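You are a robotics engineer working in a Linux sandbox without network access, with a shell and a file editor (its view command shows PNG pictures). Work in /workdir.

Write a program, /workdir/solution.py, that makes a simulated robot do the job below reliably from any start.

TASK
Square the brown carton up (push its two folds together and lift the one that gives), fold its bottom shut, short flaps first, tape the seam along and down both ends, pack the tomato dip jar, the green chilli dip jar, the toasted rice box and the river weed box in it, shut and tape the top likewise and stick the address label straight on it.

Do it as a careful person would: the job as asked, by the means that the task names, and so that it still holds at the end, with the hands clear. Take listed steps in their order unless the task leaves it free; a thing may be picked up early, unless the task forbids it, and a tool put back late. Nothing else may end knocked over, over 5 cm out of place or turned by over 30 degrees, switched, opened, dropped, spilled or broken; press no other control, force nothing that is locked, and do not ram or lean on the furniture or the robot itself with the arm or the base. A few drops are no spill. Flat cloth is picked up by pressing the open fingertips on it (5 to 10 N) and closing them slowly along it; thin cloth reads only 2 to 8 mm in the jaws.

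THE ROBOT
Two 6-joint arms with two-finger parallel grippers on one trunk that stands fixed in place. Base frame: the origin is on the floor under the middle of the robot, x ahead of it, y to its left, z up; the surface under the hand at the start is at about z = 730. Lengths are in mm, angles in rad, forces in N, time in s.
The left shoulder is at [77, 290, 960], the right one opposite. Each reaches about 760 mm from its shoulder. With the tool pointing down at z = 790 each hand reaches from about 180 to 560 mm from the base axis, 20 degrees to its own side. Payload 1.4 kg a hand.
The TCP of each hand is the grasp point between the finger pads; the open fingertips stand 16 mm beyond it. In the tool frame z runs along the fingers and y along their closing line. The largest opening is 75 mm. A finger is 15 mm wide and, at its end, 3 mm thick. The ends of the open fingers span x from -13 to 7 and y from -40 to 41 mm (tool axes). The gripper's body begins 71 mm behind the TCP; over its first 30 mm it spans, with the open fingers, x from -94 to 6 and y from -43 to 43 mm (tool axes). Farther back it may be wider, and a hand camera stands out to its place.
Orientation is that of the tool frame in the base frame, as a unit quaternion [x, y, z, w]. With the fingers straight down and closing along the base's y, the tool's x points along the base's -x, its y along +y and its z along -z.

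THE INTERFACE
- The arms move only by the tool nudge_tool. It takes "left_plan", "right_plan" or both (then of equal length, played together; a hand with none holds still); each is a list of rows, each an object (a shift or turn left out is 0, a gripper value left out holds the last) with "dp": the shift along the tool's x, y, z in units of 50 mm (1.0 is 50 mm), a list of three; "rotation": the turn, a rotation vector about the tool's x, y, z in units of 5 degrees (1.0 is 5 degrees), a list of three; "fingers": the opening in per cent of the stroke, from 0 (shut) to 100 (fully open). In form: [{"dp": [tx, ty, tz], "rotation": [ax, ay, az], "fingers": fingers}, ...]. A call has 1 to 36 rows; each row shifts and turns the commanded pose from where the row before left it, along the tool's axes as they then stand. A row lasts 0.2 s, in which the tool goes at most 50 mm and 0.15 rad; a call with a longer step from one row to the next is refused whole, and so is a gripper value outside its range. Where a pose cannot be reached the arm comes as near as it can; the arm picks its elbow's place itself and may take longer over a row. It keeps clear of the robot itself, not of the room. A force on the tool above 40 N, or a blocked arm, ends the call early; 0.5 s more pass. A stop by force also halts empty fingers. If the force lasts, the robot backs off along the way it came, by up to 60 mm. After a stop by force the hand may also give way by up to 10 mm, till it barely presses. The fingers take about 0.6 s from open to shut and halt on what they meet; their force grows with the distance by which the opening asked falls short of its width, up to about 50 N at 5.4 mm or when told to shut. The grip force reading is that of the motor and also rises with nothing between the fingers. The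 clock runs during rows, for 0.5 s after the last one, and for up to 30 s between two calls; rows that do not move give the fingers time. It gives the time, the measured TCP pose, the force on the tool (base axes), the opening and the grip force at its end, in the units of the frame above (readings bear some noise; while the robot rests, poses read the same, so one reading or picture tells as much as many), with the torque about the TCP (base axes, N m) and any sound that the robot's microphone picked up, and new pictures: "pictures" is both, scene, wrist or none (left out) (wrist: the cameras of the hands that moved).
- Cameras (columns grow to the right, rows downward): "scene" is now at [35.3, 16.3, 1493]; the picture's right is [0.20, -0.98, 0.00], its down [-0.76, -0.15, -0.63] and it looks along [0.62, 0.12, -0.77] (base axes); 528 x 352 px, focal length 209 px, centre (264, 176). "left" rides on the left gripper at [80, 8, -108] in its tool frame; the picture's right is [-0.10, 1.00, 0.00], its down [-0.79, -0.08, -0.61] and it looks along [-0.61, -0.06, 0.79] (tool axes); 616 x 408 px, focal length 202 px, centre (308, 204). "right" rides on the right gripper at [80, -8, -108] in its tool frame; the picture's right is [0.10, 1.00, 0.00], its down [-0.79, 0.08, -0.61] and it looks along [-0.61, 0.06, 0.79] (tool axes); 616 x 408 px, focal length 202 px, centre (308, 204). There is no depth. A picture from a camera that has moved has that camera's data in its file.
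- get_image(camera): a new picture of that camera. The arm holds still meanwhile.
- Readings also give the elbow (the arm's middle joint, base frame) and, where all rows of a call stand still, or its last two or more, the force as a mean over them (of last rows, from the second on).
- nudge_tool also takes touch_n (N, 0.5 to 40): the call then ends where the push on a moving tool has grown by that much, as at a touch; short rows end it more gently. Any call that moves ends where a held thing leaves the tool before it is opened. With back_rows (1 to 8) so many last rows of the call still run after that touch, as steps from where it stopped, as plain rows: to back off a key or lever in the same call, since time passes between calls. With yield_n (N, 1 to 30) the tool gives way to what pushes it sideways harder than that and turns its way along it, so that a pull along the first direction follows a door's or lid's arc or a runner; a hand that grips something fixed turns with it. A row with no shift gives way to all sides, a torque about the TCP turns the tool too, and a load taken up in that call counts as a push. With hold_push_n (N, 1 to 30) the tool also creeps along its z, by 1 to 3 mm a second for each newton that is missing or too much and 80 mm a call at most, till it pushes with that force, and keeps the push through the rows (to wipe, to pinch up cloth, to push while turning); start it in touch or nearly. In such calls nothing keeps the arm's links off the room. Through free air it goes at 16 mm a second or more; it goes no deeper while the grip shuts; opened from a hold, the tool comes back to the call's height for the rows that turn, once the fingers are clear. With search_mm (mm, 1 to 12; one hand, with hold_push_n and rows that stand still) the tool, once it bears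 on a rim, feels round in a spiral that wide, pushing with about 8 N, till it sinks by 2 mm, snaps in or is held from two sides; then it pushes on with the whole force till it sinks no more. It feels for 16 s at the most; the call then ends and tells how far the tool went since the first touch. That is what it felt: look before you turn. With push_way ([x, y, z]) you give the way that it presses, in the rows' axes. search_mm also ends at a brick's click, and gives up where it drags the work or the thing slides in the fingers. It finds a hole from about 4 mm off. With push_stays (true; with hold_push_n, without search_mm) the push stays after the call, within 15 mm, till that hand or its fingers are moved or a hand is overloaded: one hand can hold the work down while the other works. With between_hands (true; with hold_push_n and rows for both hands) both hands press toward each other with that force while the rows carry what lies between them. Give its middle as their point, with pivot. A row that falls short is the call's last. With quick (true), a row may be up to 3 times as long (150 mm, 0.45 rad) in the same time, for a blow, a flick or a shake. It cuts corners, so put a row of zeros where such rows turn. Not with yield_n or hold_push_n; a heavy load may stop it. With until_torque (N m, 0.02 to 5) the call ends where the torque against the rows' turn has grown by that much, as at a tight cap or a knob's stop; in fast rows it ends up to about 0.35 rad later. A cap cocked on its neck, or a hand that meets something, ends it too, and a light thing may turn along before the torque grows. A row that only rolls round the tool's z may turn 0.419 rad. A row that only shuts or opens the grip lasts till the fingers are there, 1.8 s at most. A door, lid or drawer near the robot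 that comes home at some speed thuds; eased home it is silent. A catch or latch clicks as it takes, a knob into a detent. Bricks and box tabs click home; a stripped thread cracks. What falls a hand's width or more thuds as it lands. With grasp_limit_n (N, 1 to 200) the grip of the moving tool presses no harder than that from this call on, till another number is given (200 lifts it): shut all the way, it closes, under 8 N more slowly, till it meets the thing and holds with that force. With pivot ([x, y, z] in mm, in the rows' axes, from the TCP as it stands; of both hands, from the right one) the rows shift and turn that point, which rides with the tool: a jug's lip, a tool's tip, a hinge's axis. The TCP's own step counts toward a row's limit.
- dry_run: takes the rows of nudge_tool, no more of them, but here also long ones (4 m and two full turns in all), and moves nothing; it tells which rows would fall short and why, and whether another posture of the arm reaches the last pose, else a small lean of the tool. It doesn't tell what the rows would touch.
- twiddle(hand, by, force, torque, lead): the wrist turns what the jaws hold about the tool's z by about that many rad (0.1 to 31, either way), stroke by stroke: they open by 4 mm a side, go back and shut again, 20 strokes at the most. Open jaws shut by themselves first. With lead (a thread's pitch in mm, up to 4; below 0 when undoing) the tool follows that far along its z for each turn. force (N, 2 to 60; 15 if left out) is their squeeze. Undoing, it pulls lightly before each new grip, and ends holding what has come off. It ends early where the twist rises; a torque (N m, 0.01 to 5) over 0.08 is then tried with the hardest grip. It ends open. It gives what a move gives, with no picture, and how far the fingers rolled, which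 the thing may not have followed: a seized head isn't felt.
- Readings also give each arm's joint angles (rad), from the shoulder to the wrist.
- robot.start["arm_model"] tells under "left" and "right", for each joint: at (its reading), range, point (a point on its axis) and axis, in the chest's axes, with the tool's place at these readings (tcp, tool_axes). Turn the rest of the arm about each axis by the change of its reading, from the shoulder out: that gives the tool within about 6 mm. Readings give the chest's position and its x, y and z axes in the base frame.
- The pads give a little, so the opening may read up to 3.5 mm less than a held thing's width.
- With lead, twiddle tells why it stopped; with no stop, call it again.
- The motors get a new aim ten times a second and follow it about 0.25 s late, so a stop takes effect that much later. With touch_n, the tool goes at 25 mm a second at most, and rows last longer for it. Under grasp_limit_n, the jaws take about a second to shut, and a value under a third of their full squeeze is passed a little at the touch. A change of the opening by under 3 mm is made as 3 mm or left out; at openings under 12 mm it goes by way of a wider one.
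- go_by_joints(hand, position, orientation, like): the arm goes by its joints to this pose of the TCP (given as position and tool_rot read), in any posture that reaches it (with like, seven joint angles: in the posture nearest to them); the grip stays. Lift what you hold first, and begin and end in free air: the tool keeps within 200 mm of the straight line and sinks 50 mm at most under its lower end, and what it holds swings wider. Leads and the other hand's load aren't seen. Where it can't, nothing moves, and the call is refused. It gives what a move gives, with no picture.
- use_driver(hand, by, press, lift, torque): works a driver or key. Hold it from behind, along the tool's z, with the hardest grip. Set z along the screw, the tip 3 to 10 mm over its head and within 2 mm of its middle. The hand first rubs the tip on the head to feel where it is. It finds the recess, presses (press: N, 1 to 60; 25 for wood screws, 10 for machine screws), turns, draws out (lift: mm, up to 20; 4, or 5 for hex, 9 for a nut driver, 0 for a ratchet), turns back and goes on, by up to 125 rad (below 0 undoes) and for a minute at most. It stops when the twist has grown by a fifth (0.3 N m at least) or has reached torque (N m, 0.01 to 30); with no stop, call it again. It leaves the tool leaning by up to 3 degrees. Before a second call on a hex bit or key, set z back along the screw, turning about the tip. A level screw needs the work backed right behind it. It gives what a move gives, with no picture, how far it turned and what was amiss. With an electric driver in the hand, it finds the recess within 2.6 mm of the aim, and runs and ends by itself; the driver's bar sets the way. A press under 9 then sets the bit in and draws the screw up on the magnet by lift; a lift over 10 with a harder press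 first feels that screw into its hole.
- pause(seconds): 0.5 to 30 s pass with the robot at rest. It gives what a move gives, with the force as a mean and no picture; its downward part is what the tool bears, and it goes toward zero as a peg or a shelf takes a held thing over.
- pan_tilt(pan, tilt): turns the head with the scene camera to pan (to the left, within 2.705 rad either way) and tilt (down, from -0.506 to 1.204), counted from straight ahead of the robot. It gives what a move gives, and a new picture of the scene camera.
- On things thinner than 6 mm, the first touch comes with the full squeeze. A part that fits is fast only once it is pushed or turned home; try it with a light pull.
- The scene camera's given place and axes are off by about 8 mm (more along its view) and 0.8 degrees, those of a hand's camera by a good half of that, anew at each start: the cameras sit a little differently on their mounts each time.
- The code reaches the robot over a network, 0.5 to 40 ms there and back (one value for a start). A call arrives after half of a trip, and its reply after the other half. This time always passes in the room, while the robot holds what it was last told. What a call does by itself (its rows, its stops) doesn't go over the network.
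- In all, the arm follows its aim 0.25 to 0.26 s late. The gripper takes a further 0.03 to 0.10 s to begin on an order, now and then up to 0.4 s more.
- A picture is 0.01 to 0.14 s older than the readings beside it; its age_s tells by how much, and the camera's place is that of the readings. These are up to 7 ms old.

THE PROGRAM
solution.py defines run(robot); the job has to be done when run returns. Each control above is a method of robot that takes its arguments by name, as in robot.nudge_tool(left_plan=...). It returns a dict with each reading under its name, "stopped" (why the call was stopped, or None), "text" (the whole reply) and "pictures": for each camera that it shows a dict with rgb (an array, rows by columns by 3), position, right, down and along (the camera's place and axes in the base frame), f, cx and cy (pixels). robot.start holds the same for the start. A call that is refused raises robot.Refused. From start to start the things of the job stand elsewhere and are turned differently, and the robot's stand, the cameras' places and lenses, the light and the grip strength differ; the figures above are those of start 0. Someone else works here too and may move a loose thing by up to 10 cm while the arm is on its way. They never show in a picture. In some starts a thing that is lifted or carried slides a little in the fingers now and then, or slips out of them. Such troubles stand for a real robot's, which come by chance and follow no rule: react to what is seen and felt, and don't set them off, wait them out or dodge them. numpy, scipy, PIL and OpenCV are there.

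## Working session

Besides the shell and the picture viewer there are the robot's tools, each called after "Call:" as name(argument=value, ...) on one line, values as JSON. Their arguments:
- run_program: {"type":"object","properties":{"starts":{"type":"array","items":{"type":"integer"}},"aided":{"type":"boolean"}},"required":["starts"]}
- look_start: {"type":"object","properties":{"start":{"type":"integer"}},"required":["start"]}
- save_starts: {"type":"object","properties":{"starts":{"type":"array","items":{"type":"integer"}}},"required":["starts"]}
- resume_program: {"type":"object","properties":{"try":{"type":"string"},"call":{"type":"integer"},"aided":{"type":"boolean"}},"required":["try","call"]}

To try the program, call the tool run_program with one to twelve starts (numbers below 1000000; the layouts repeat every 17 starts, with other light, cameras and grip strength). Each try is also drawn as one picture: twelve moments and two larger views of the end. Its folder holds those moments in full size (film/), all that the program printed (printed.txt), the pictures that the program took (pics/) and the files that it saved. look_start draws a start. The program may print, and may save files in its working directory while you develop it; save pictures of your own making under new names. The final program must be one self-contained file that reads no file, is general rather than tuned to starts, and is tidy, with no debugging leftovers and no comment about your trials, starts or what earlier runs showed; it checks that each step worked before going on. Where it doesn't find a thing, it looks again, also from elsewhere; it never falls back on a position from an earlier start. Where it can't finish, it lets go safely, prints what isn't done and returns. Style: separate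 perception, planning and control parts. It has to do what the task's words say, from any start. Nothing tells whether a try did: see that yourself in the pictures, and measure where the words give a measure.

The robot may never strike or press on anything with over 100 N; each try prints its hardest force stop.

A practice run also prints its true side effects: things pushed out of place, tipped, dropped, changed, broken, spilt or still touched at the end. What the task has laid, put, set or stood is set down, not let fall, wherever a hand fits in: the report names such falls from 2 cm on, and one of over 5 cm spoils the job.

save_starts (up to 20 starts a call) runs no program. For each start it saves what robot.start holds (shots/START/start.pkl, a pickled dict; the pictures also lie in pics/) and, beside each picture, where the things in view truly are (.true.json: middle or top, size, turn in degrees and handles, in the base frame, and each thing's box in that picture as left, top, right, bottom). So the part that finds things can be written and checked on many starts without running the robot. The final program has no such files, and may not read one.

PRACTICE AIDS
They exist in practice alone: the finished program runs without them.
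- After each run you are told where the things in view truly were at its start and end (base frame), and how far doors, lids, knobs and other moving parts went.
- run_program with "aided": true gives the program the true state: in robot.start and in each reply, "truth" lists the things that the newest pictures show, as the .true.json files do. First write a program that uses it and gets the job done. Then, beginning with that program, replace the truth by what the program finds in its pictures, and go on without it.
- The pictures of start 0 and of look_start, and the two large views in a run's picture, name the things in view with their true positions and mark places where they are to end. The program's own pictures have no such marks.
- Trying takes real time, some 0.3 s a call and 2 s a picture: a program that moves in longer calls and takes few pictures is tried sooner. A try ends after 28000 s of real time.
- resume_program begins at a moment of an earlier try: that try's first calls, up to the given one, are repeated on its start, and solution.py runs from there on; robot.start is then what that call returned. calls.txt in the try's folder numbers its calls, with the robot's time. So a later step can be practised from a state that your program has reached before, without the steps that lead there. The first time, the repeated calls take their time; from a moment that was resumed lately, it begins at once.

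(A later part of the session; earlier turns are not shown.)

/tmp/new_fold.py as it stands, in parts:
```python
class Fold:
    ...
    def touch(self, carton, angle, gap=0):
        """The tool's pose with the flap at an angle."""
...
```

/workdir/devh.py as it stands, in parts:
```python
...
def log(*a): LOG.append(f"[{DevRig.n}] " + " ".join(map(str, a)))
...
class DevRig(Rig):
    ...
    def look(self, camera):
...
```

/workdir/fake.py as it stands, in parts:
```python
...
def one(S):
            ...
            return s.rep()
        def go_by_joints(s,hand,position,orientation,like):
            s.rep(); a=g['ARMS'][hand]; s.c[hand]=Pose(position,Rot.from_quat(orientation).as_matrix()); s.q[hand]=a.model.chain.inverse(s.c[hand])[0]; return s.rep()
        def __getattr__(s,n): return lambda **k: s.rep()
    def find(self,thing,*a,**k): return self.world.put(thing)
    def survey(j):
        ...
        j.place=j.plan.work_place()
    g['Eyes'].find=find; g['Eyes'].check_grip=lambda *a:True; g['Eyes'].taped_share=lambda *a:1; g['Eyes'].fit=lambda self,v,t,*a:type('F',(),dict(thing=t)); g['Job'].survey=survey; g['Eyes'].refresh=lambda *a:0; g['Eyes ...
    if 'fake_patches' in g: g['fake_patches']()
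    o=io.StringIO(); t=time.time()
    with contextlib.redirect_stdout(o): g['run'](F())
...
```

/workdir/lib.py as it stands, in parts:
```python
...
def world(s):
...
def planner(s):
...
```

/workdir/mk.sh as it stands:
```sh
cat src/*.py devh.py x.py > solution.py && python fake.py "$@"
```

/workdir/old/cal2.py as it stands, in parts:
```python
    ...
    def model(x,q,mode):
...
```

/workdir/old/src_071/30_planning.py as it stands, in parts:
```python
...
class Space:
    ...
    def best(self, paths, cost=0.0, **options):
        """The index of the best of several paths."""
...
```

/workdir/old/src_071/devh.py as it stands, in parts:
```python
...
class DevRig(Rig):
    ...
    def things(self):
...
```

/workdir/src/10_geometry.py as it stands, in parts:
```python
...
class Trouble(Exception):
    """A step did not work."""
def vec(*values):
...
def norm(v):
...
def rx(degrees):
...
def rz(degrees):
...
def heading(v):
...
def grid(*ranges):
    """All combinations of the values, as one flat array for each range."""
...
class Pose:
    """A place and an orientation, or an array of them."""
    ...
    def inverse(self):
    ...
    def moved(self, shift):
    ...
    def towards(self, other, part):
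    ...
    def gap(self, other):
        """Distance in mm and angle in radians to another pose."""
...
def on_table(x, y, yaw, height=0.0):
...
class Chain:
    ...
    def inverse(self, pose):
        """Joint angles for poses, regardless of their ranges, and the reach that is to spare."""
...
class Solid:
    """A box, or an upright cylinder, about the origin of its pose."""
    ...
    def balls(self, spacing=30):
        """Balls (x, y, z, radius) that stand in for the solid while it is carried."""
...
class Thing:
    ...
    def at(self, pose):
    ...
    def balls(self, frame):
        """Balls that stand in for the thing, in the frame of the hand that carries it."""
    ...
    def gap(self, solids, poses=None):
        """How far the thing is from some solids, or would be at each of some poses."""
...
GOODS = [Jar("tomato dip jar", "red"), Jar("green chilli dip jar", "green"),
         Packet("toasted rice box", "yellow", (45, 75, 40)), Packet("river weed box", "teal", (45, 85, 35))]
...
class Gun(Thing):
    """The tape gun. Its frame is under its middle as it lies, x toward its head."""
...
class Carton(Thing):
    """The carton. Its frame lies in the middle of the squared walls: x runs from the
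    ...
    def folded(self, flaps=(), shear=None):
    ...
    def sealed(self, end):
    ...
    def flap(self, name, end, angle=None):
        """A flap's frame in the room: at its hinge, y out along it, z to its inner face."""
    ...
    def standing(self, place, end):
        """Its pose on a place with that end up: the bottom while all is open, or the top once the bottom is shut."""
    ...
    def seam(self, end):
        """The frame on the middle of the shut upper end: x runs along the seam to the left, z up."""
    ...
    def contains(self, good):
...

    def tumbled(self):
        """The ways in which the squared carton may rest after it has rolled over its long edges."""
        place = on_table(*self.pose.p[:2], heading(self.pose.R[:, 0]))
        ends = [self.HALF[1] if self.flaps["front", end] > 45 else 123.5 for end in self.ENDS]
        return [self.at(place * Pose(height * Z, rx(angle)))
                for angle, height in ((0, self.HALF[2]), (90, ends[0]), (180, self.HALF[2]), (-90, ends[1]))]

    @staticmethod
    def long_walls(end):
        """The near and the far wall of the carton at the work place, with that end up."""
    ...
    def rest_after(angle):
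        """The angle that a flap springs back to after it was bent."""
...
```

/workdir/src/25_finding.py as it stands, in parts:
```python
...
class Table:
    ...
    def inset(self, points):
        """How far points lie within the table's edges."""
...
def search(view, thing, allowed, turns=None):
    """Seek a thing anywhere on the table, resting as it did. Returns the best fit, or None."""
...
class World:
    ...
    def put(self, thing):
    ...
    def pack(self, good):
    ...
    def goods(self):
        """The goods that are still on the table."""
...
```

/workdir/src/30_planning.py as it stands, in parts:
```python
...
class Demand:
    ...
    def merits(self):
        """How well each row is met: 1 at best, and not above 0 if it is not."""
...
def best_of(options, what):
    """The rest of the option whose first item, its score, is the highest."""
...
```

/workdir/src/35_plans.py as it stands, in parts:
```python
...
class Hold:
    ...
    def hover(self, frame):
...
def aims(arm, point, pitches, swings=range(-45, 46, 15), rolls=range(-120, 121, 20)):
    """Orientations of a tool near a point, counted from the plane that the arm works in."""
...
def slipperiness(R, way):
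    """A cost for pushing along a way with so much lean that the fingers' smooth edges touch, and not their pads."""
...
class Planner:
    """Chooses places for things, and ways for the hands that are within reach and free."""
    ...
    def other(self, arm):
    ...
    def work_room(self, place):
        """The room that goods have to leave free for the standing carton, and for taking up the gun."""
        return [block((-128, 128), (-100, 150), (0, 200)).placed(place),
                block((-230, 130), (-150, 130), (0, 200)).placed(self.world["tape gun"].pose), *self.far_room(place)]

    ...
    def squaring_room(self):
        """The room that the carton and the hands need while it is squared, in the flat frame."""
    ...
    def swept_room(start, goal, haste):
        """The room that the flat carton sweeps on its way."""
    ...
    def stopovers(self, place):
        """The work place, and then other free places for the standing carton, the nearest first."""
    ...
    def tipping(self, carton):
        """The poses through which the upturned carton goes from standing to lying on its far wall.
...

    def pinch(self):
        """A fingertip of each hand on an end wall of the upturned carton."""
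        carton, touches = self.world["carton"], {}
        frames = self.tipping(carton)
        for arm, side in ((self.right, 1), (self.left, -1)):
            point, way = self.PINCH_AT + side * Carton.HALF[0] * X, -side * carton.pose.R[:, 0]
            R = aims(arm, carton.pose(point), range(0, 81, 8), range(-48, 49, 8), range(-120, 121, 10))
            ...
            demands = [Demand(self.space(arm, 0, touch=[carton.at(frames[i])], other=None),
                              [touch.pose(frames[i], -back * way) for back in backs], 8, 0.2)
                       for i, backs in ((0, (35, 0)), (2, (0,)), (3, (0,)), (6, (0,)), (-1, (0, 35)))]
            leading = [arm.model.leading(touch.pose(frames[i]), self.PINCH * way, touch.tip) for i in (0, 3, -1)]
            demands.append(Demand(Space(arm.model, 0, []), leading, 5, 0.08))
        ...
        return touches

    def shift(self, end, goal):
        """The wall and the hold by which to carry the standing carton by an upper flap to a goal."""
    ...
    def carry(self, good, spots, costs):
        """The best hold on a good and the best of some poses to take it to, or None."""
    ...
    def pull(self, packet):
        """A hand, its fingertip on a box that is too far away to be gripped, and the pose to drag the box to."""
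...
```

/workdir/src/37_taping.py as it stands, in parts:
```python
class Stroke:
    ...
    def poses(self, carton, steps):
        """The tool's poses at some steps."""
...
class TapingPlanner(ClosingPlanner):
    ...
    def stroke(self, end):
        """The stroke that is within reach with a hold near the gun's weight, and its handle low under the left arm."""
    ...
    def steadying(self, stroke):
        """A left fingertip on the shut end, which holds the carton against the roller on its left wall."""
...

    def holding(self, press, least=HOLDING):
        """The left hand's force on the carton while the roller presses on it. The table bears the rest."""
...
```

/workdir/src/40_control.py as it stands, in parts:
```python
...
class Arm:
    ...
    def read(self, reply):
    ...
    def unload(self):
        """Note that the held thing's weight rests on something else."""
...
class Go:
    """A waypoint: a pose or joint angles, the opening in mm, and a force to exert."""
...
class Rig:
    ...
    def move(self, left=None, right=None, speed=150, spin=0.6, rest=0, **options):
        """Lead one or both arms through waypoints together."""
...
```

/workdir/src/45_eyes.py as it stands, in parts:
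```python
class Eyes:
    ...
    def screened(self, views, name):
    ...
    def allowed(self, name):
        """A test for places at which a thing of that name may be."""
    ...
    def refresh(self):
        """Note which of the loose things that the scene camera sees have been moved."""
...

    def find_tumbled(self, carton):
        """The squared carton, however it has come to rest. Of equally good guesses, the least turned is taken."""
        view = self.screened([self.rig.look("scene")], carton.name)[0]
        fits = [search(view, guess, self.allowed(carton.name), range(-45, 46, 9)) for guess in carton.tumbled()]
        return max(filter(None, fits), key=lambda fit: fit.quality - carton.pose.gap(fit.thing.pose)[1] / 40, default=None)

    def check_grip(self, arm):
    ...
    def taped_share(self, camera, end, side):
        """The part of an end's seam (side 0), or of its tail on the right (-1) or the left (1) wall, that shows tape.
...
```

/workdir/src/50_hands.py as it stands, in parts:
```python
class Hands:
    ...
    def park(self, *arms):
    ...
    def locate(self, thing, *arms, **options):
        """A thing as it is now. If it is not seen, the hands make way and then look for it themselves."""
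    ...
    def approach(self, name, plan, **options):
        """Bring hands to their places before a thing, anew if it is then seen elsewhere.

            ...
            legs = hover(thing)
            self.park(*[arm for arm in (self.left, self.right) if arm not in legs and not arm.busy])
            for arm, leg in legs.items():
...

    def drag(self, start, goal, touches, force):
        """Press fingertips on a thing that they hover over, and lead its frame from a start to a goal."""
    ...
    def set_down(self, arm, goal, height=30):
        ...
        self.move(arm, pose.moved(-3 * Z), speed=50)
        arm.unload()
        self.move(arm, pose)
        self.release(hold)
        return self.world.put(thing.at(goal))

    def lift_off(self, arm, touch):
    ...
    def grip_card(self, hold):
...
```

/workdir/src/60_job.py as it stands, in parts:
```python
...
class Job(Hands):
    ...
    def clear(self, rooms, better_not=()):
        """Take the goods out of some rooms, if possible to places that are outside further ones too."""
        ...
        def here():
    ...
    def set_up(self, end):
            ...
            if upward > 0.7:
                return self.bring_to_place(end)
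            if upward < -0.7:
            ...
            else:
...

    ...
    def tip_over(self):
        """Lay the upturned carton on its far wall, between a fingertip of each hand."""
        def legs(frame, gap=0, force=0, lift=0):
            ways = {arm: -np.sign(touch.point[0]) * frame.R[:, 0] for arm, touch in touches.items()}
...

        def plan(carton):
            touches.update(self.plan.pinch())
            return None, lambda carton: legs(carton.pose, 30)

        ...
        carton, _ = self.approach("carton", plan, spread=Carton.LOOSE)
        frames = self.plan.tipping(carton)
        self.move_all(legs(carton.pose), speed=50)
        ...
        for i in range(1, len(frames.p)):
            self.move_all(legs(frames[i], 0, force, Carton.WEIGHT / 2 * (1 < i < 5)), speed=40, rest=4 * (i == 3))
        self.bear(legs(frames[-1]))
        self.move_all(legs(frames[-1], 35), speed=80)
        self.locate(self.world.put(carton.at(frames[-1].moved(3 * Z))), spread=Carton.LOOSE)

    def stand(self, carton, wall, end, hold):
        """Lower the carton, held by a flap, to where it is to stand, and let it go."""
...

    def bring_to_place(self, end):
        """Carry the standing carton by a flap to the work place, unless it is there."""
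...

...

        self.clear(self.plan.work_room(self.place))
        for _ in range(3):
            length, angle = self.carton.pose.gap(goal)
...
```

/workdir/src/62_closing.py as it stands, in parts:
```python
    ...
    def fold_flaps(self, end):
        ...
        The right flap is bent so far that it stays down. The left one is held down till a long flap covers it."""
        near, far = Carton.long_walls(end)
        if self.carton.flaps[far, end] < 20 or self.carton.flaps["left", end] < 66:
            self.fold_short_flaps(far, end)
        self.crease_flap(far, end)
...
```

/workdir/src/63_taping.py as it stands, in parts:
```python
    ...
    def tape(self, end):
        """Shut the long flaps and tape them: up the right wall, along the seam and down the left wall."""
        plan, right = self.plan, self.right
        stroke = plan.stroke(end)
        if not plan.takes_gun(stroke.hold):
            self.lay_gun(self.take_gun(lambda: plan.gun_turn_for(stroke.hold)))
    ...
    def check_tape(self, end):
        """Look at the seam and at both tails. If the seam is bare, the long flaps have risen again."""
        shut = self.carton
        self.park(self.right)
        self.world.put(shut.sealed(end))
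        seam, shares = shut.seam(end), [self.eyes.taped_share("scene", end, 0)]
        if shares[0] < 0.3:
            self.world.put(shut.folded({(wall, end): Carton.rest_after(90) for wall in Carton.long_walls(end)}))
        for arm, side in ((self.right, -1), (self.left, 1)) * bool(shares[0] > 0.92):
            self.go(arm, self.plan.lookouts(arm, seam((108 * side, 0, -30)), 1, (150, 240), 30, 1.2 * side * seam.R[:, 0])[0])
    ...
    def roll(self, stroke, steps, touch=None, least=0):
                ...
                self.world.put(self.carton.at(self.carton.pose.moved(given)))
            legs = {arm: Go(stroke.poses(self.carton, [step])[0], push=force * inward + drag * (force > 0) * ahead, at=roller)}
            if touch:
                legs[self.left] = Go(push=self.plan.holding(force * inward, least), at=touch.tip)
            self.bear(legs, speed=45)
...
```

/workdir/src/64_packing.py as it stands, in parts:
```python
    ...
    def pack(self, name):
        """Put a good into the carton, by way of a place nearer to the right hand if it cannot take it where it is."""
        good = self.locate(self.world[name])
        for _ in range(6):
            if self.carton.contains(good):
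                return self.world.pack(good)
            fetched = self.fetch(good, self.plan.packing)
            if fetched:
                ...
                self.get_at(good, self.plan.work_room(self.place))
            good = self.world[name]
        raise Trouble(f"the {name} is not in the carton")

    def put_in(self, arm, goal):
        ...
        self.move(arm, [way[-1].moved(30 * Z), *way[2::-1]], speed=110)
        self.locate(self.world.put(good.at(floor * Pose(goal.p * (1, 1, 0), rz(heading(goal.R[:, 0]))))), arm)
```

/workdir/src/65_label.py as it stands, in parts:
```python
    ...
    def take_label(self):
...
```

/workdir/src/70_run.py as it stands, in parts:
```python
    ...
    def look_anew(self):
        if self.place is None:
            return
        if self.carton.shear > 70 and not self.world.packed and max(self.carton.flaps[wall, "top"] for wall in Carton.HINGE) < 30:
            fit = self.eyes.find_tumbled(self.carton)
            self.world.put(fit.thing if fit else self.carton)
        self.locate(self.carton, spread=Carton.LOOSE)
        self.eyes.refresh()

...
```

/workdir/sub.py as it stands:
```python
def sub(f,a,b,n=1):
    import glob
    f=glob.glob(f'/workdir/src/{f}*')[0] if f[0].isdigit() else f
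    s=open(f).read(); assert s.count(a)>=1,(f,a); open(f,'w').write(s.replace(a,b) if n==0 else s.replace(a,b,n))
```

```bash
cd /workdir && cat > /tmp/s.py <<'E'
from lib import *
import lib
p=planner(5); W=p.world
for n in [g.name for g in GOODS]+['tape gun']: W.things.pop(n,None)
p.right.held=None
def choose2(what,demands,cost):
    global REC; REC=(demands,cost); return choose0(what,demands,cost)
choose0=lib.choose
for place in [(460,-140,-52),(487,-130,-50),(500,-130,-50),(480,-170,-50),(490,-130,-60)]:
  for end in ('bottom','top'):
    c=Carton(Pose(),90); c=c.sealed('bottom') if end=='top' else c
    c=W.put(c.at(c.standing(on_table(*place),end)).sealed(end))
    lib.choose=choose0
    try: s=p.stroke(end)
    except Trouble: print(place,end,'no stroke'); continue
    pose=s.poses(c,s.last)[0]; p.right.held=Gun().at(pose*s.hold.pose.inverse()).balls(pose)
    lib.choose=choose2
    try: p.steadying(s)
    except Trouble: pass
    p.right.held=None
    D,cost=REC; seam=c.seam(end)
    turns = aims(p.left, seam.p, range(10, 71, 10), range(-60, 61, 15)); turns = turns[slipperiness(turns, -Z) < 1.5]
    along, aside, row = grid((-25, 0, 25, 50), (-10, -30, -50), range(len(turns)))
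    M=np.array([d.merits() for d in D]); sc=M.min(0)-(cost+aside/200); sc[M.min(0)<=0]=-9
    o=[]
    for a in (-25,0,25,50):
        for b in (-10,-30,-50):
            k=np.nonzero((along==a)&(aside==b))[0]; i=k[np.argmax(sc[k])]
            o.append(f'{sc[i]:5.2f}/{M[:,i].min():.1f}@{M[:,i].argmin()}' if sc[i]>-9 else '   --      ')
        o.append('|')
    print(place,end[0],s.last[0][2],' '.join(o))
E
python - < /tmp/s.py
```

```text
(460, -140, -52) b 66.0    --          --          --       |    --          --       -1.81/0.1@1 |    --          --       -0.28/0.0@0 |    --          --        0.00/0.1@1 |
(460, -140, -52) t 58.0    --       -1.23/0.1@1 -1.72/0.2@1 |    --          --       -0.71/0.1@0 |    --       -0.58/0.0@0  0.20/0.4@1 | -1.06/0.1@0  0.03/0.1@0  0.29/0.4@0 |
(487, -130, -50) b 74.0    --          --          --       |    --          --       -1.60/0.3@0 |    --          --        0.06/0.2@0 |    --       -0.68/0.3@1  0.29/0.4@0 |
(487, -130, -50) t 58.0    --          --          --       |    --          --       -1.60/0.3@0 |    --          --       -0.11/0.0@1 |    --       -0.85/0.1@1  0.14/0.3@1 |
(500, -130, -50) b 82.0    --          --          --       |    --          --       -1.63/0.3@0 |    --          --       -0.30/0.3@1 |    --       -0.62/0.4@1  0.17/0.3@0 |
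(500, -130, -50) t 66.0    --          --          --       |    --          --       -1.62/0.3@1 |    --          --       -0.13/0.0@1 |    --       -0.74/0.2@1  0.15/0.3@0 |
(480, -170, -50) b 74.0    --          --          --       |    --          --       -0.27/0.0@0 |    --       -0.28/0.3@0 -0.26/0.0@0 |    --       -0.27/0.3@0  0.28/0.4@0 |
(480, -170, -50) t 58.0    --          --       -0.27/0.0@0 |    --          --       -0.27/0.0@0 |    --       -0.33/0.3@1 -0.01/0.2@0 |    --       -0.27/0.3@0  0.28/0.4@0 |
(490, -130, -60) b 82.0    --          --          --       |    --          --          --       |    --          --          --       |    --          --          --       |
(490, -130, -60) t 66.0    --          --          --       |    --          --          --       |    --          --          --       |    --          --          --       |
```

```bash
cd /workdir && grep -B8 "\[123\] !!" runs/110_start1/log.txt | cut -c1-200; grep -A8 "\[123\] !!" runs/110_start1/log.txt | cut -c1-120 | tail -8; cat src/39_label.py src/65_label.py
```

```text
[117]      R [364.  56. 782.] lag[-1.  1.  0.] w42.5
[118]      R [367.  61. 758.] lag[-4. -4. -8.] w42.5
[119]      R [367.  61. 757.] lag[-4. -5. -5.] w42.5
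[120]      R [365.  60. 756.] lag[-2. -3. -3.] w64.5
[121]      R [338.  22. 804.] lag[-2. -1.  2.] w64.5
[122] find ['right'] toaste [363.  57. 730.] yaw 144 | moved [6. 9. 0.] | TRUE [([364.0, 55.0, 750.0], -37.0, 0)]
[122] plan fold_pitches 0.0s 0.0 0.0
[123]      L [406. -29. 743.] lag[-4.  4.  3.] w0.0
[123] !! square Trouble('no free way for the arm was found') square_up:2636 square:2664 approach:2415 go:2377 route:1169 route_with:1186 grow_trees:1225
[124]      L [406. -30. 743.] lag[-0.  0. -0.] w0.0 R [334.  22. 803.] lag[ 1. -0.  1.] w64.5
[125]      R [ 304.  -18. 1002.] lag[ 1. -1.  3.] w64.5
[126]      L [400.   2. 814.] lag[-0.  2.  2.] w0.0
[127]      R [ 133. -565.  986.] lag[-1. -0. -1.] w64.5
[128]      L [239. 433. 987.] lag[-4. -1. -2.] w0.0
[129]      R [ 134. -565.  986.] lag[-2. -0. -1.] w64.5
[130]      L [240. 433. 987.] lag[-4. -1. -2.] w0.0
[131] find [] carton [ 411. -144.  811.] yaw -88 Y[100.   4.   0.] sh 1 Fb=7 Rb=-3 Rt=7 | moved [1. 2. 1.] | TRUE None


class LabellingPlanner(PackingPlanner):
    """Plans how the left hand lays the label on the far long flap, and how the right one presses it on."""
    DABS = ((0, 42), (-24, 42), (24, 42), (0, -14), (0, -42), (-24, -42), (24, -42))

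    def label_place(self):
        """The label's pose on the carton, with its gripped end to the left."""
        return self.world["carton"].seam("top") * Pose((0, -28, 0), rz(90))

    @staticmethod
    def laying(place, grip, slope, height=0):
        """The tool's pose, sloping down by an angle, that brings the label's gripped end over its place."""
        turn = rx(-slope - np.degrees(np.arcsin(grip.R[..., 2, 2])))
        return place * Pose(Label.GRIPPED + height * Z, turn) * Pose(-Label.GRIPPED) * grip

    def label_grip(self):
        """The left hand's hold on the label's free end, and the slope with which it lays the label."""
        label, carton = self.world["address label"], self.world["carton"]
        pitch, roll, slope = grid((65, 70, 75, 80), (-90, 90), (18, 22, 26, 30))
        grips = tip_pose(Label.GRIPPED, down(90, pitch, roll))
        taking, laying = label.pose * grips, self.laying(self.label_place(), grips, slope, 9)
        demands = [Demand(self.space(self.left, 30, touch=[label.feeder()], skip=[label.name], other=None),
                          [taking.backed(50).moved(60 * Z), taking.backed(50), taking], 8, 0.2),
                   Demand(self.space(self.left, 12, touch=[carton], other=None), [laying.moved(90 * Z), laying, laying.backed(50)], 5, 0.2)]
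        row = choose("take the label", demands, (80 - pitch) / 100 + np.abs(slope - 22) / 60)
        return Hold(self.left, grips[row], 30, 50), slope[row]

    def dab(self, place, points):
        """A right fingertip that presses on some points of the label, given as frames."""
        space = self.space(self.right, 0, touch=[self.world["carton"]], skip=["address label"])
        frames = [place * Pose((*point, 0)) for point in points]
        return best_of([option[::-1] for option in self.press(self.right, np.zeros(3), frames, space)], "press the label on")[0], frames

    # ---------------------------------------------------------------- the label

    def stick_label(self):
        """Lay the label on the carton, pin it there while the fingers leave it, and press all of it on."""
        arm, label = self.left, self.world.things.get("address label")
        if label and self.carton.contains(label):
            return
        if label:
            self.take_label()
        hold, slope = arm.holds[1], self.slope
        self.go(arm, self.plan.laying(self.plan.label_place(), hold.pose, slope, 90))
        self.rig.settle(arm)
        if not self.eyes.check_grip(arm) and label and self.eyes.find(label):
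            self.release(hold)
            raise Trouble("the label stayed on its feeder")
        self.locate(self.carton, arm)
        place = self.plan.label_place()
        self.move(arm, self.plan.laying(place, hold.pose, slope, 70), speed=50)
        self.world.put(Label().at(place))
        for height in (35, 9):
            self.rig.settle(arm, within=1.5, tries=1)
            self.move(arm, self.plan.laying(place, hold.pose, slope, height), speed=50)
        self.rig.settle(arm, within=1.5, tries=1)
        arm.held = None
        touch, (pin,) = self.plan.dab(place, [(0, 15)])
        self.press_on(touch, pin)
        self.rig.grip(arm, 12)
        arm.holds = None
        self.move(arm, [arm.goal.moved(-50 * place.R[:, 1]), arm.goal.moved(50 * Z - 70 * place.R[:, 1])], speed=35)
        self.lift_off(self.right, touch)
        self.park(arm)

    def take_label(self):
        def plan(label):
            hold, _ = chosen = self.plan.label_grip()
            return chosen, lambda label: {arm: Go(hold.hover(label.pose).moved(60 * Z), hold.opening)}

        arm = self.left
        label, (hold, self.slope) = self.approach("address label", plan)
        grip, back = label.pose * hold.pose, -label.pose.R[:, 1]
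        self.world.put(label.feeder())
        self.move(arm, hold.hover(label.pose), speed=80)
        self.rig.settle(arm)
        self.grasp(label, hold)
        self.move(arm, [grip.moved(25 * back + 10 * Z), grip.moved(60 * back + 60 * Z)], speed=50)
        arm.take(label.drooping(arm.pose), hold)
        del self.world.things[label.name]

    def press_on(self, touch, frame):
        arm = self.right
        self.go(arm, touch.pose(frame, 25 * Z), 0)
        self.rig.settle(arm, within=2, tries=1)
        self.move(arm, touch.pose(frame), speed=60)
        self.bear({arm: Go(push=-6 * Z, at=touch.tip)})

    def smooth_label(self):
        """Press the label on all over, and see that it lies straight and within the carton's top."""
        touch, frames = self.plan.dab(self.world["address label"].pose, self.plan.DABS)
        for frame in frames:
            self.press_on(touch, frame)
            self.lift_off(self.right, touch)
        self.park(self.right)
        seam = self.locate(self.carton).seam("top")
        fit = self.eyes.fit([self.rig.look("scene")], self.world["address label"])
        if not fit:
            raise Trouble("the label was not seen on the carton")
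        corners = seam.local(fit.thing.bodies()[0])
        if abs(fit.thing.pose.R[:, 0] @ seam.R[:, 0]) > sin(6) or (np.abs(corners[:, :2]) > Carton.HALF[::2] + 3).any():
            raise Trouble("the label does not lie straight on the carton")
```

```bash
cd /workdir && cat > /tmp/e.py <<'E'
import sys; sys.path.insert(0,'/workdir')
from sub import sub
# approach: others make way first
sub('50','''            self.park(*[arm for arm in (self.left, self.right) if arm not in legs and not arm.busy])''',
'''            self.park(*[arm for arm in (self.left, self.right) if arm is not next(iter(legs)) and not arm.busy])''')
# pinch, general
sub('35','''    def pinch(self):
        """A fingertip of each hand on an end wall of the upturned carton."""
        carton, touches = self.world["carton"], {}
        frames = self.tipping(carton)
        for arm, side in ((self.right, 1), (self.left, -1)):
            point, way = self.PINCH_AT + side * Carton.HALF[0] * X, -side * carton.pose.R[:, 0]''',
'''    def pinch(self, at, frames):
        """A fingertip of each hand on an end wall of the carton, which goes through some poses."""
        carton, touches, half = self.world["carton"], {}, len(frames.p) // 2
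        for arm, side in ((self.right, 1), (self.left, -1)):
            point, way = at + side * Carton.HALF[0] * X, -side * carton.pose.R[:, 0]''')
sub('35','''                              [touch.pose(frames[i], -back * way) for back in backs], 8, 0.2)
                       for i, backs in ((0, (35, 0)), (2, (0,)), (3, (0,)), (6, (0,)), (-1, (0, 35)))]
            leading = [arm.model.leading(touch.pose(frames[i]), self.PINCH * way, touch.tip) for i in (0, 3, -1)]''',
'''                              [touch.pose(frames[i], back * side * frames[i].R[:, 0]) for back in (0, 35 * (i <= 0))], 8, 0.2)
                       for i in (0, half // 2, half, 3 * half // 2, -1)]
            leading = [arm.model.leading(touch.pose(frames[i]), self.PINCH * way, touch.tip) for i in (0, half, -1)]''')
sub('60','''        """Lay the upturned carton on its far wall, between a fingertip of each hand."""
''','''        """Lay the upturned carton on its far wall."""
        self.lead_pinched(Planner.PINCH_AT, self.plan.tipping, hanging=(2, 3, 4))

    def lead_pinched(self, at, way, hanging=()):
        """Lead the carton between a fingertip of each hand through the poses that a way gives for it."""
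''')
sub('60','touches.update(self.plan.pinch())','touches.update(self.plan.pinch(at, way(carton)))')
sub('60','frames = self.plan.tipping(carton)','frames = way(carton)')
sub('60','''Carton.WEIGHT / 2 * (1 < i < 5)), speed=40, rest=4 * (i == 3))''','''Carton.WEIGHT / 2 * (i in hanging)), speed=40, rest=3 * (i in hanging))''')
sub('60','''carton.at(frames[-1].moved(3 * Z))), spread''','''carton.at(frames[-1].moved(3 * Z * bool(hanging)))), spread''')
s=open('src/60_job.py').read(); i=s.index('    def bring_to_place')
open('src/60_job.py','w').write(s[:i]+'''    def bring_to_place(self, end, slack=1.0):
        """Take the standing carton to the work place, unless it is there but for some slack."""
        goal = self.carton.standing(self.place, end)
        for _ in range(4):
            if np.all(np.less(self.carton.pose.gap(goal), slack * vec(14, 0.1))):
                return
            self.clear(self.plan.work_room(self.place))
            if self.world.packed or min(self.carton.flaps[wall, end] for wall in Carton.long_walls(end)) > 20:
                self.lead_pinched(20 * Carton.ENDS[end] * Y, lambda carton: carton.pose.towards(goal, np.linspace(0, 1, 3)))
            else:
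                self.carry_by_flap(end, goal)
        raise Trouble("the carton could not be brought to the work place")

    def keep_in_place(self, end):
        """Bring the carton back if it has strayed far, or at all after trouble."""
        self.bring_to_place(end, 1.0 if self.attempt else 2.0)

    def carry_by_flap(self, end, goal):
        def plan(carton):
            wall, hold = chosen = self.plan.shift(end, goal)
            return chosen, lambda carton: {hold.arm: Go(hold.hover(carton.flap(wall, end)), hold.opening)}

        carton, (wall, hold) = self.approach("carton", plan, spread=Carton.LOOSE)
        self.move(hold.arm, carton.flap(wall, end) * hold.pose, speed=80)
        self.grip_card(hold)
        self.move(hold.arm, [(carton.at(carton.pose.towards(goal, part)).flap(wall, end) * hold.pose).moved(22 * Z)
                             for part in np.linspace(0, 1, 4)], speed=100)
        self.stand(carton.at(goal), wall, end, hold)
''')
sub('60','''                return self.bring_to_place(end)''','''                self.clear(self.plan.work_room(self.place))
                return self.bring_to_place(end)''')
sub('62','''        near, far = Carton.long_walls(end)
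        if self''','''        near, far = Carton.long_walls(end)
        self.keep_in_place(end)
        if self''')
sub('63','''        plan, right = self.plan, self.right
        stroke''','''        plan, right = self.plan, self.right
        self.keep_in_place(end)
        stroke''')
sub('65','''        if label:
            self.take_label()''','''        if label:
            self.keep_in_place("top")
            self.take_label()''')
# packing
sub('64','''        good = self.locate(self.world[name])
        for _ in range(6):
            if self.carton.contains(good):
                return self.world.pack(good)
''','''        self.keep_in_place("top")
        for _ in range(6):
            good = self.world[name]
            if self.carton.contains(good):
                return self.world.pack(good)
''')
sub('64','''            good = self.world[name]
        raise''','''        raise''')
sub('64','''        arm.unload()
        self.move(arm, Go())
''','''        arm.unload()
        self.move(arm, Go())
        if arm.lost_hold:
            raise Trouble(f"the {good.name} slipped out of the fingers")
''')
sub('64','''        self.locate(self.world.put(good.at(floor * Pose(goal.p * (1, 1, 0), rz(heading(goal.R[:, 0]))))), arm)''',
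'''        self.eyes.find(self.world.put(good.at(floor * Pose(goal.p * (1, 1, 0), rz(heading(goal.R[:, 0]))))), arm)''')
# tape check
sub('63','''        """Look at the seam and at both tails. If the seam is bare, the long flaps have risen again."""
        shut = self.carton
        self.park(self.right)
        self.world.put(shut.sealed(end))
        seam, shares = shut.seam(end), [self.eyes.taped_share("scene", end, 0)]
        if shares[0] < 0.3:
            self.world.put(shut.folded({(wall, end): Carton.rest_after(90) for wall in Carton.long_walls(end)}))
        for''','''        """See that the long flaps have stayed down, and that the seam and both tails show tape."""
        self.park(self.right)
        shut = self.eyes.find_among([self.carton.sealed(end), self.carton.relaxed()])
        if not shut or end not in shut.taped:
            raise Trouble(f"the {end} did not stay shut")
        seam, shares = shut.seam(end), [self.eyes.taped_share("scene", end, 0)]
        for''')
sub('45','''    def find_tumbled(self, carton):
        """The squared carton, however it has come to rest. Of equally good guesses, the least turned is taken."""
        view = self.screened([self.rig.look("scene")], carton.name)[0]
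        fits = [search(view, guess, self.allowed(carton.name), range(-45, 46, 9)) for guess in carton.tumbled()]
        return max(filter(None, fits), key=lambda fit: fit.quality - carton.pose.gap(fit.thing.pose)[1] / 40, default=None)
''','''    def find_among(self, guesses):
        """The carton in that one of some states, the likeliest first, which the scene camera bears out best. Or None."""
        view, found = self.screened([self.rig.look("scene")], "carton")[0], []
        for rank, guess in enumerate(guesses):
            rough = search(view, guess, self.allowed("carton"), range(-45, 46, 9))
            fits = [self.fit([view], start, Carton.LOOSE) for start in [guess] + ([rough.thing] if rough else [])]
            found += [(fit.quality - 0.02 * rank, fit.thing) for fit in fits if fit]
        return self.world.put(best_of(found, "see the carton")[0]) if found else None
''')
sub('10','''    def tumbled(self):
        """The ways in which the squared carton may rest after it has rolled over its long edges."""
        place = on_table(*self.pose.p[:2], heading(self.pose.R[:, 0]))
        ends = [self.HALF[1] if self.flaps["front", end] > 45 else 123.5 for end in self.ENDS]
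        return [self.at(place * Pose(height * Z, rx(angle)))
                for angle, height in ((0, self.HALF[2]), (90, ends[0]), (180, self.HALF[2]), (-90, ends[1]))]
''','''    def relaxed(self):
        """The carton after the flaps that no tape holds have sprung back."""
        return self.folded({(wall, end): min(angle, 85 if wall in ("left", "right") else 48)
                            for (wall, end), angle in self.flaps.items() if end not in self.taped})

    def variants(self):
        """The states in which trouble may have left the carton, the likeliest first."""
        if max(self.flaps[wall, "top"] for wall in self.HINGE) > 30:
            return [self.relaxed(), self]
        place = on_table(*self.pose.p[:2], heading(self.pose.R[:, 0]))
        ends = [self.HALF[1] if self.flaps["front", end] > 45 else 123.5 for end in self.ENDS]
        rolled = [self.relaxed().folded(shear=88).at(place * Pose(height * Z, rx(angle)))
                  for angle, height in ((0, self.HALF[2]), (90, ends[0]), (180, self.HALF[2]), (-90, ends[1]))]
        sheared = [self.folded(shear=shear) for shear in (self.FLAT, 25, 50) if self.pose.R[2, 2] > 0.9 and not self.taped]
        return [self.relaxed(), self, *sheared, *sorted(rolled, key=lambda other: self.pose.gap(other.pose)[1])]
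''')
sub('70','''        if self.place is None:
            return
        if self.carton.shear > 70 and not self.world.packed and max(self.carton.flaps[wall, "top"] for wall in Carton.HINGE) < 30:
            fit = self.eyes.find_tumbled(self.carton)
            self.world.put(fit.thing if fit else self.carton)
        self.locate(self.carton, spread=Carton.LOOSE)
        self.eyes.refresh()''','''        if self.place is not None:
            self.eyes.refresh()
            if not self.eyes.find_among(self.carton.variants()):
                self.locate(self.carton, spread=Carton.LOOSE)''')
# steadying
sub('37','''    def holding(self''','''    @staticmethod
    def veering(seam, touch):
        """The roller's push on the left wall for each newton of it. It veers toward the steadying fingertip,
        lest the carton turn about that."""
        along, aside, _ = touch.point
        return seam.R @ vec(-1, np.clip(0.7 * aside / (Carton.HALF[0] - along), -0.45, 0.45), 0)

    def holding(self''')
sub('63','''            legs = {arm: Go(stroke.poses(self.carton, [step])[0], push=force * inward + drag * (force > 0) * ahead, at=roller)}
            if touch:
                legs[self.left] = Go(push=self.plan.holding(force * inward, least), at=touch.tip)''',
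'''            press = force * (self.plan.veering(self.carton.seam(stroke.end), touch) if angle == 180 and force else inward)
            legs = {arm: Go(stroke.poses(self.carton, [step])[0], push=press + drag * (force > 0) * ahead, at=roller)}
            if touch:
                legs[self.left] = Go(push=self.plan.holding(press, least), at=touch.tip)''')
E
python /tmp/e.py; sed -i "s/g\['Eyes'\].find_tumbled=lambda \*a:None/g['Eyes'].find_among=lambda self,G:self.world.put(G[0])/" fake.py; ./mk.sh 1 4; grep -n "plan move_away\|plan pull\|plan squaring\|==\|!!" /tmp/fk/log4.txt | cut -c1-200 | head -20
```

```text
1 28s ok calls 612
4 17s [132] !! square Trouble('the table could not be cleared') square_up:2653 make_room:2628 clear:2577
4:[4] == survey
7:[4] plan squaring_place 1.9s <[ 440. -190.  730.] x[   0. -100.    0.] z[  0.   0. 100.]> 1.0
8:[4] plan move_away 1.3s Hold(left <[ 0.  0. 62.] x[-100.    0.    0.] z[   0.    0. -100.]> 75) <[405. 123. 730.] x[100.  -0.   0.] z[ -0.   0. 100.]>
22:[15] plan move_away 0.8s Hold(left <[ 0.  0. 62.] x[-50. -87.   0.] z[   0.    0. -100.]> 75) <[540. 123. 730.] x[87. 50.  0.] z[ -0.  -0. 100.]>
54:[38] plan move_away 0.9s None
55:[38] plan move_away 0.5s Hold(right <[ 0.  0. 31.] x[ 26.  77. -59.] z[ 31. -64. -70.]> 59.0) <[ 465. -582.  730.] x[-20.  98.  -0.] z[ -0.   0. 100.]>
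70:[50] plan move_away 1.2s None
71:[50] plan pull 0.1s <Arm object at 0x7fca59d5e710> Touch([ 4.9  3.4 40. ] z[ 63.  12. -77.] x[  5. -99. -11.]) <[ 610. -305.  730.] x[96. 27. -0.] z[  0.  -0. 100.]>
88:[64] plan move_away 0.7s None
89:[64] plan pull 0.1s <Arm object at 0x7fca59d5e710> Touch([-1.6 -5.8 40. ] z[ 17.  -0. -98.] x[ 15. -99.   3.]) <[ 610. -265.  730.] x[96. 27. -0.] z[  0.  -0. 100.]>
101:[73] plan move_away 0.7s None
102:[73] plan pull 0.1s <Arm object at 0x7fca59d5e710> Touch([ 1.6  5.8 40. ] z[ 17.   1. -98.] x[ 24. -97.   3.]) <[ 610. -305.  730.] x[96. 27. -0.] z[  0.  -0. 100.]>
113:[81] plan move_away 1.2s None
114:[81] plan pull 0.1s <Arm object at 0x7fca59d5e710> Touch([-1.6 -5.8 40. ] z[ 17.  -0. -98.] x[ 15. -99.   3.]) <[ 610. -265.  730.] x[96. 27. -0.] z[  0.  -0. 100.]>
126:[90] plan move_away 0.7s None
127:[90] plan pull 0.1s <Arm object at 0x7fca59d5e710> Touch([ 1.6  5.8 40. ] z[ 17.   1. -98.] x[ 24. -97.   3.]) <[ 610. -305.  730.] x[96. 27. -0.] z[  0.  -0. 100.]>
138:[98] plan move_away 1.2s None
139:[98] plan pull 0.1s <Arm object at 0x7fca59d5e710> Touch([-1.6 -5.8 40. ] z[ 17.  -0. -98.] x[ 15. -99.   3.]) <[ 610. -265.  730.] x[96. 27. -0.] z[  0.  -0. 100.]>
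151:[107] plan move_away 0.7s None
152:[107] plan pull 0.1s <Arm object at 0x7fca59d5e710> Touch([ 1.6  5.8 40. ] z[ 17.   1. -98.] x[ 24. -97.   3.]) <[ 610. -305.  730.] x[96. 27. -0.] z[  0.  -0. 100.]>
```

```bash
cd /workdir && cat > /tmp/e.py <<'E'
import sys; sys.path.insert(0,'/workdir')
from sub import sub
sub('60','''    def clear(self, rooms, better_not=()):
        """Take the goods out of some rooms, if possible to places that are outside further ones too."""
        self.eyes.refresh()
        for _ in range(10):
            inside = [good for good in self.world.goods() if good.gap(rooms) < 0]
            if not inside:
                return
            if not any(self.carry(good, self.plan.move_away, rooms, better_not) for good in inside):
                self.get_at(inside[0], rooms)
        raise Trouble("the table could not be cleared")

    def get_at(self, good, rooms):
        """Make it easier to take a good: take away a neighbour that is in the way, or pull it nearer."""
        around = [*rooms, Solid(good.pose, (190, 190, 400), True)]
        for other in sorted(self.world.goods(), key=lambda other: norm(other.pose.p - good.pose.p))[1:]:
            if other.gap(around[-1:]) < 0 and self.carry(other, self.plan.move_away, around):
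                return
        if isinstance(good, Jar):
            raise Trouble(f"no way was found to move the {good.name}")

        def plan(packet):
            arm, touch, _ = chosen = self.plan.pull(packet)
            return chosen, lambda packet: {arm: Go(touch.pose(packet.pose, 30 * Z), 0)}
        packet, (arm, touch, goal) = self.approach(good.name, plan)
        self.drag(packet.pose, goal, {arm: touch}, 3.5)
        self.locate(packet.at(goal), arm)
''','''    def clear(self, rooms, better_not=()):
        """Take the goods out of some rooms, if possible to places outside further ones too. Tells whether all are out."""
        self.eyes.refresh()
        for _ in range(10):
            inside = [good for good in self.world.goods() if good.gap(rooms) < 0]
            if not (any(self.carry(good, self.plan.move_away, rooms, better_not) for good in inside)
                    or any(self.get_at(good, rooms) for good in inside)):
                return not inside
        return False

    def get_at(self, good, rooms):
        """Make it easier to take a good: take a neighbour away, or pull it nearer. Tells whether there was a way."""
        def plan(packet):
            arm, touch, _ = chosen = best_of(self.plan.pulls(packet), f"reach the {packet.name}")
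            return chosen, lambda packet: {arm: Go(touch.pose(packet.pose, 30 * Z), 0)}

        around = [*rooms, Solid(good.pose, (190, 190, 400), True)]
        for other in sorted(self.world.goods(), key=lambda other: norm(other.pose.p - good.pose.p))[1:]:
            if other.gap(around[-1:]) < 0 and self.carry(other, self.plan.move_away, around):
                return True
        if isinstance(good, Jar) or not self.plan.pulls(good):
            return False
        packet, (arm, touch, goal) = self.approach(good.name, plan)
        self.drag(packet.pose, goal, {arm: touch}, 3.5)
        return bool(self.locate(packet.at(goal), arm))
''')
sub('35','''    def pull(self, packet):
        """A hand, its fingertip on a box that is too far away to be gripped, and the pose to drag the box to."""''',
'''    def pulls(self, packet):
        """Ways to drag a box nearer that is too far away to be gripped: a score, a hand, its touch, and the goal."""''')
sub('35','''            for i in np.argsort(reach)[:4]:
''','''            nearer = np.nonzero(reach < norm((packet.pose.p - arm.model.chain.base)[:2]) - 25)[0]
            for i in nearer[np.argsort(reach[nearer])[:4]]:
''')
sub('35','''        return best_of(options, f"reach the {packet.name}")''','''        return options''')
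sub('60','''            self.clear(Planner.swept_room(here(), goal, haste) + squaring_room(goal), work_room)
''','''            if not self.clear(Planner.swept_room(here(), goal, haste) + squaring_room(goal), work_room):
                raise Trouble("no room could be made for squaring the carton")
''')
sub('64','''            elif not self.carry(good, self.plan.staging):
                self.get_at(good, self.plan.work_room(self.place))''','''            elif not (self.carry(good, self.plan.staging) or self.get_at(good, self.plan.work_room(self.place))):
                break''')
E
python /tmp/e.py; ./mk.sh 4; grep -n "plan move_away\|plan pull\|plan squaring\|plan stag\|==\|!!" /tmp/fk/log4.txt | cut -c1-170 | head -30
```

```text
4 33s ok calls 675
4:[4] == survey
7:[4] plan squaring_place 2.1s <[ 440. -190.  730.] x[   0. -100.    0.] z[  0.   0. 100.]> 1.0
8:[4] plan move_away 1.2s Hold(left <[ 0.  0. 62.] x[-100.    0.    0.] z[   0.    0. -100.]> 75) <[405. 123. 730.] x[100.  -0.   0.] z[ -0.   0. 100.]>
22:[15] plan move_away 0.7s Hold(left <[ 0.  0. 62.] x[-50. -87.   0.] z[   0.    0. -100.]> 75) <[540. 123. 730.] x[87. 50.  0.] z[ -0.  -0. 100.]>
54:[38] plan move_away 1.3s None
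55:[38] plan move_away 0.5s Hold(right <[ 0.  0. 31.] x[ 26.  77. -59.] z[ 31. -64. -70.]> 59.0) <[ 465. -582.  730.] x[-20.  98.  -0.] z[ -0.   0. 100.]>
70:[50] plan move_away 1.1s None
71:[50] plan pulls 0.1s -4.6866630359211054 <Arm object at 0x7f24108e1950> Touch([ 4.9  3.4 40. ] z[ 63.  12. -77.] x[  5. -99. -11.]) <[ 610. -305.  730.] x[96. 27. -0.]
72:[50] plan pulls 0.1s -4.6866630359211054 <Arm object at 0x7f24108e1950> Touch([ 4.9  3.4 40. ] z[ 63.  12. -77.] x[  5. -99. -11.]) <[ 610. -305.  730.] x[96. 27. -0.]
89:[64] plan move_away 1.2s None
90:[64] plan pulls 0.0s 
128:[98] == square
141:[107] plan move_away 0.5s Hold(right <[ 0.  0. 36.] x[  -0. -100.   -0.] z[ 21.   0. -98.]> 75) <[ 435. -297.  730.] x[96. 27. -0.] z[  0.  -0. 100.]>
156:[119] plan move_away 0.2s None
157:[119] plan pulls 0.0s 
158:[119] plan move_away 0.2s None
159:[119] plan pulls 0.0s 
172:[128] == up1
250:[187] == fold1
363:[290] == tape1
398:[318] plan move_away 0.4s Hold(right <[ 0.  0. 36.] x[  0. 100.   0.] z[   0.    0. -100.]> 75) <[ 405. -252.  730.] x[96. 27. -0.] z[  0.  -0. 100.]>
413:[330] plan move_away 0.2s Hold(right <[ 0. 12. 31.] x[  0.  97. -26.] z[ -0. -26. -97.]> 75) <[420.  33. 730.] x[-67.  75.  -0.] z[ -0.  -0. 100.]>
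427:[341] == up2
429:[341] plan staging 1.7s Hold(right <[ 0.  0. 62.] x[-75. -43. -50.] z[ 43.  25. -87.]> 75) <[ 420. -342.  730.] x[100.  -0.   0.] z[ -0.   0. 100.]>
463:[368] == tomato
465:[368] plan staging 1.8s Hold(right <[ 0.  0. 62.] x[-68. -18. -71.] z[ 68.  18. -71.]> 75) <[ 435. -342.  730.] x[87. 50.  0.] z[ -0.  -0. 100.]>
499:[395] == chilli
520:[411] == rice
522:[411] plan staging 0.6s Hold(right <[ 0.  0. 31.] x[  0.  97. -26.] z[ -0. -26. -97.]> 59.0) <[ 405. -312.  730.] x[-95.  31.  -0.] z[ -0.  -0. 100.]>
556:[438] == weed
```

```bash
cd /workdir && cat > /tmp/e.py <<'E'
import sys; sys.path.insert(0,'/workdir')
from sub import sub
sub('60','''                self.clear(self.plan.work_room(self.place))
                return self.bring_to_place(end)''','''                self.clear_work_place()
                return self.bring_to_place(end)''')
sub('60','''            self.clear(self.plan.work_room(self.place))
            if self.world.packed''','''            self.clear_work_place()
            if self.world.packed''')
sub('60','''    def get_at(self''','''    def clear_work_place(self):
        rooms = self.plan.work_room(self.place)
        if not (self.clear(rooms) or self.clear(rooms[:1], rooms)):
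            raise Trouble("the work place could not be cleared")

    def get_at(self''')
sub('35','''        """The work place, and then other free places for the standing carton, the nearest first."""
        x, y, yaw = grid(range(-80, 41, 40), range(-60, 61, 40), (0, 25, 50))''','''        """Free places for the standing carton round the work place, the nearest first."""
        x, y, yaw = grid(range(-80, 41, 40), (-60, -25, 0, 25, 60), (0, 25, 50))''')
sub('35','''self.world.table.inset(foot) - 5).min(1)''','''self.world.table.inset(foot) - 2).min(1)''')
sub('35','''        return [place] + [places[i]''','''        return [places[i]''')
sub('35','''self.stopovers(place)[:24]''','''self.stopovers(place)[:30]''')
E
python /tmp/e.py; cat > lr.sh <<'E'
# lr.sh RUN : marks and troubles of each start of a run
for d in runs/$1_start*; do echo "$d: $(grep -E '\] (==|!!)|STOP|>> heard: [^rs]' $d/log.txt | sed -E 's/ [a-z_<>]+:[0-9]+//g; s/Trouble//; s/^\[([0-9]+)\] == (.*)/\2@\1/' | cut -c1-130 | tr '\n' ' ')"; done
E
chmod +x lr.sh; ./mk.sh 3 7
```

```text
3 29s ok calls 623
7 28s ok calls 607
```

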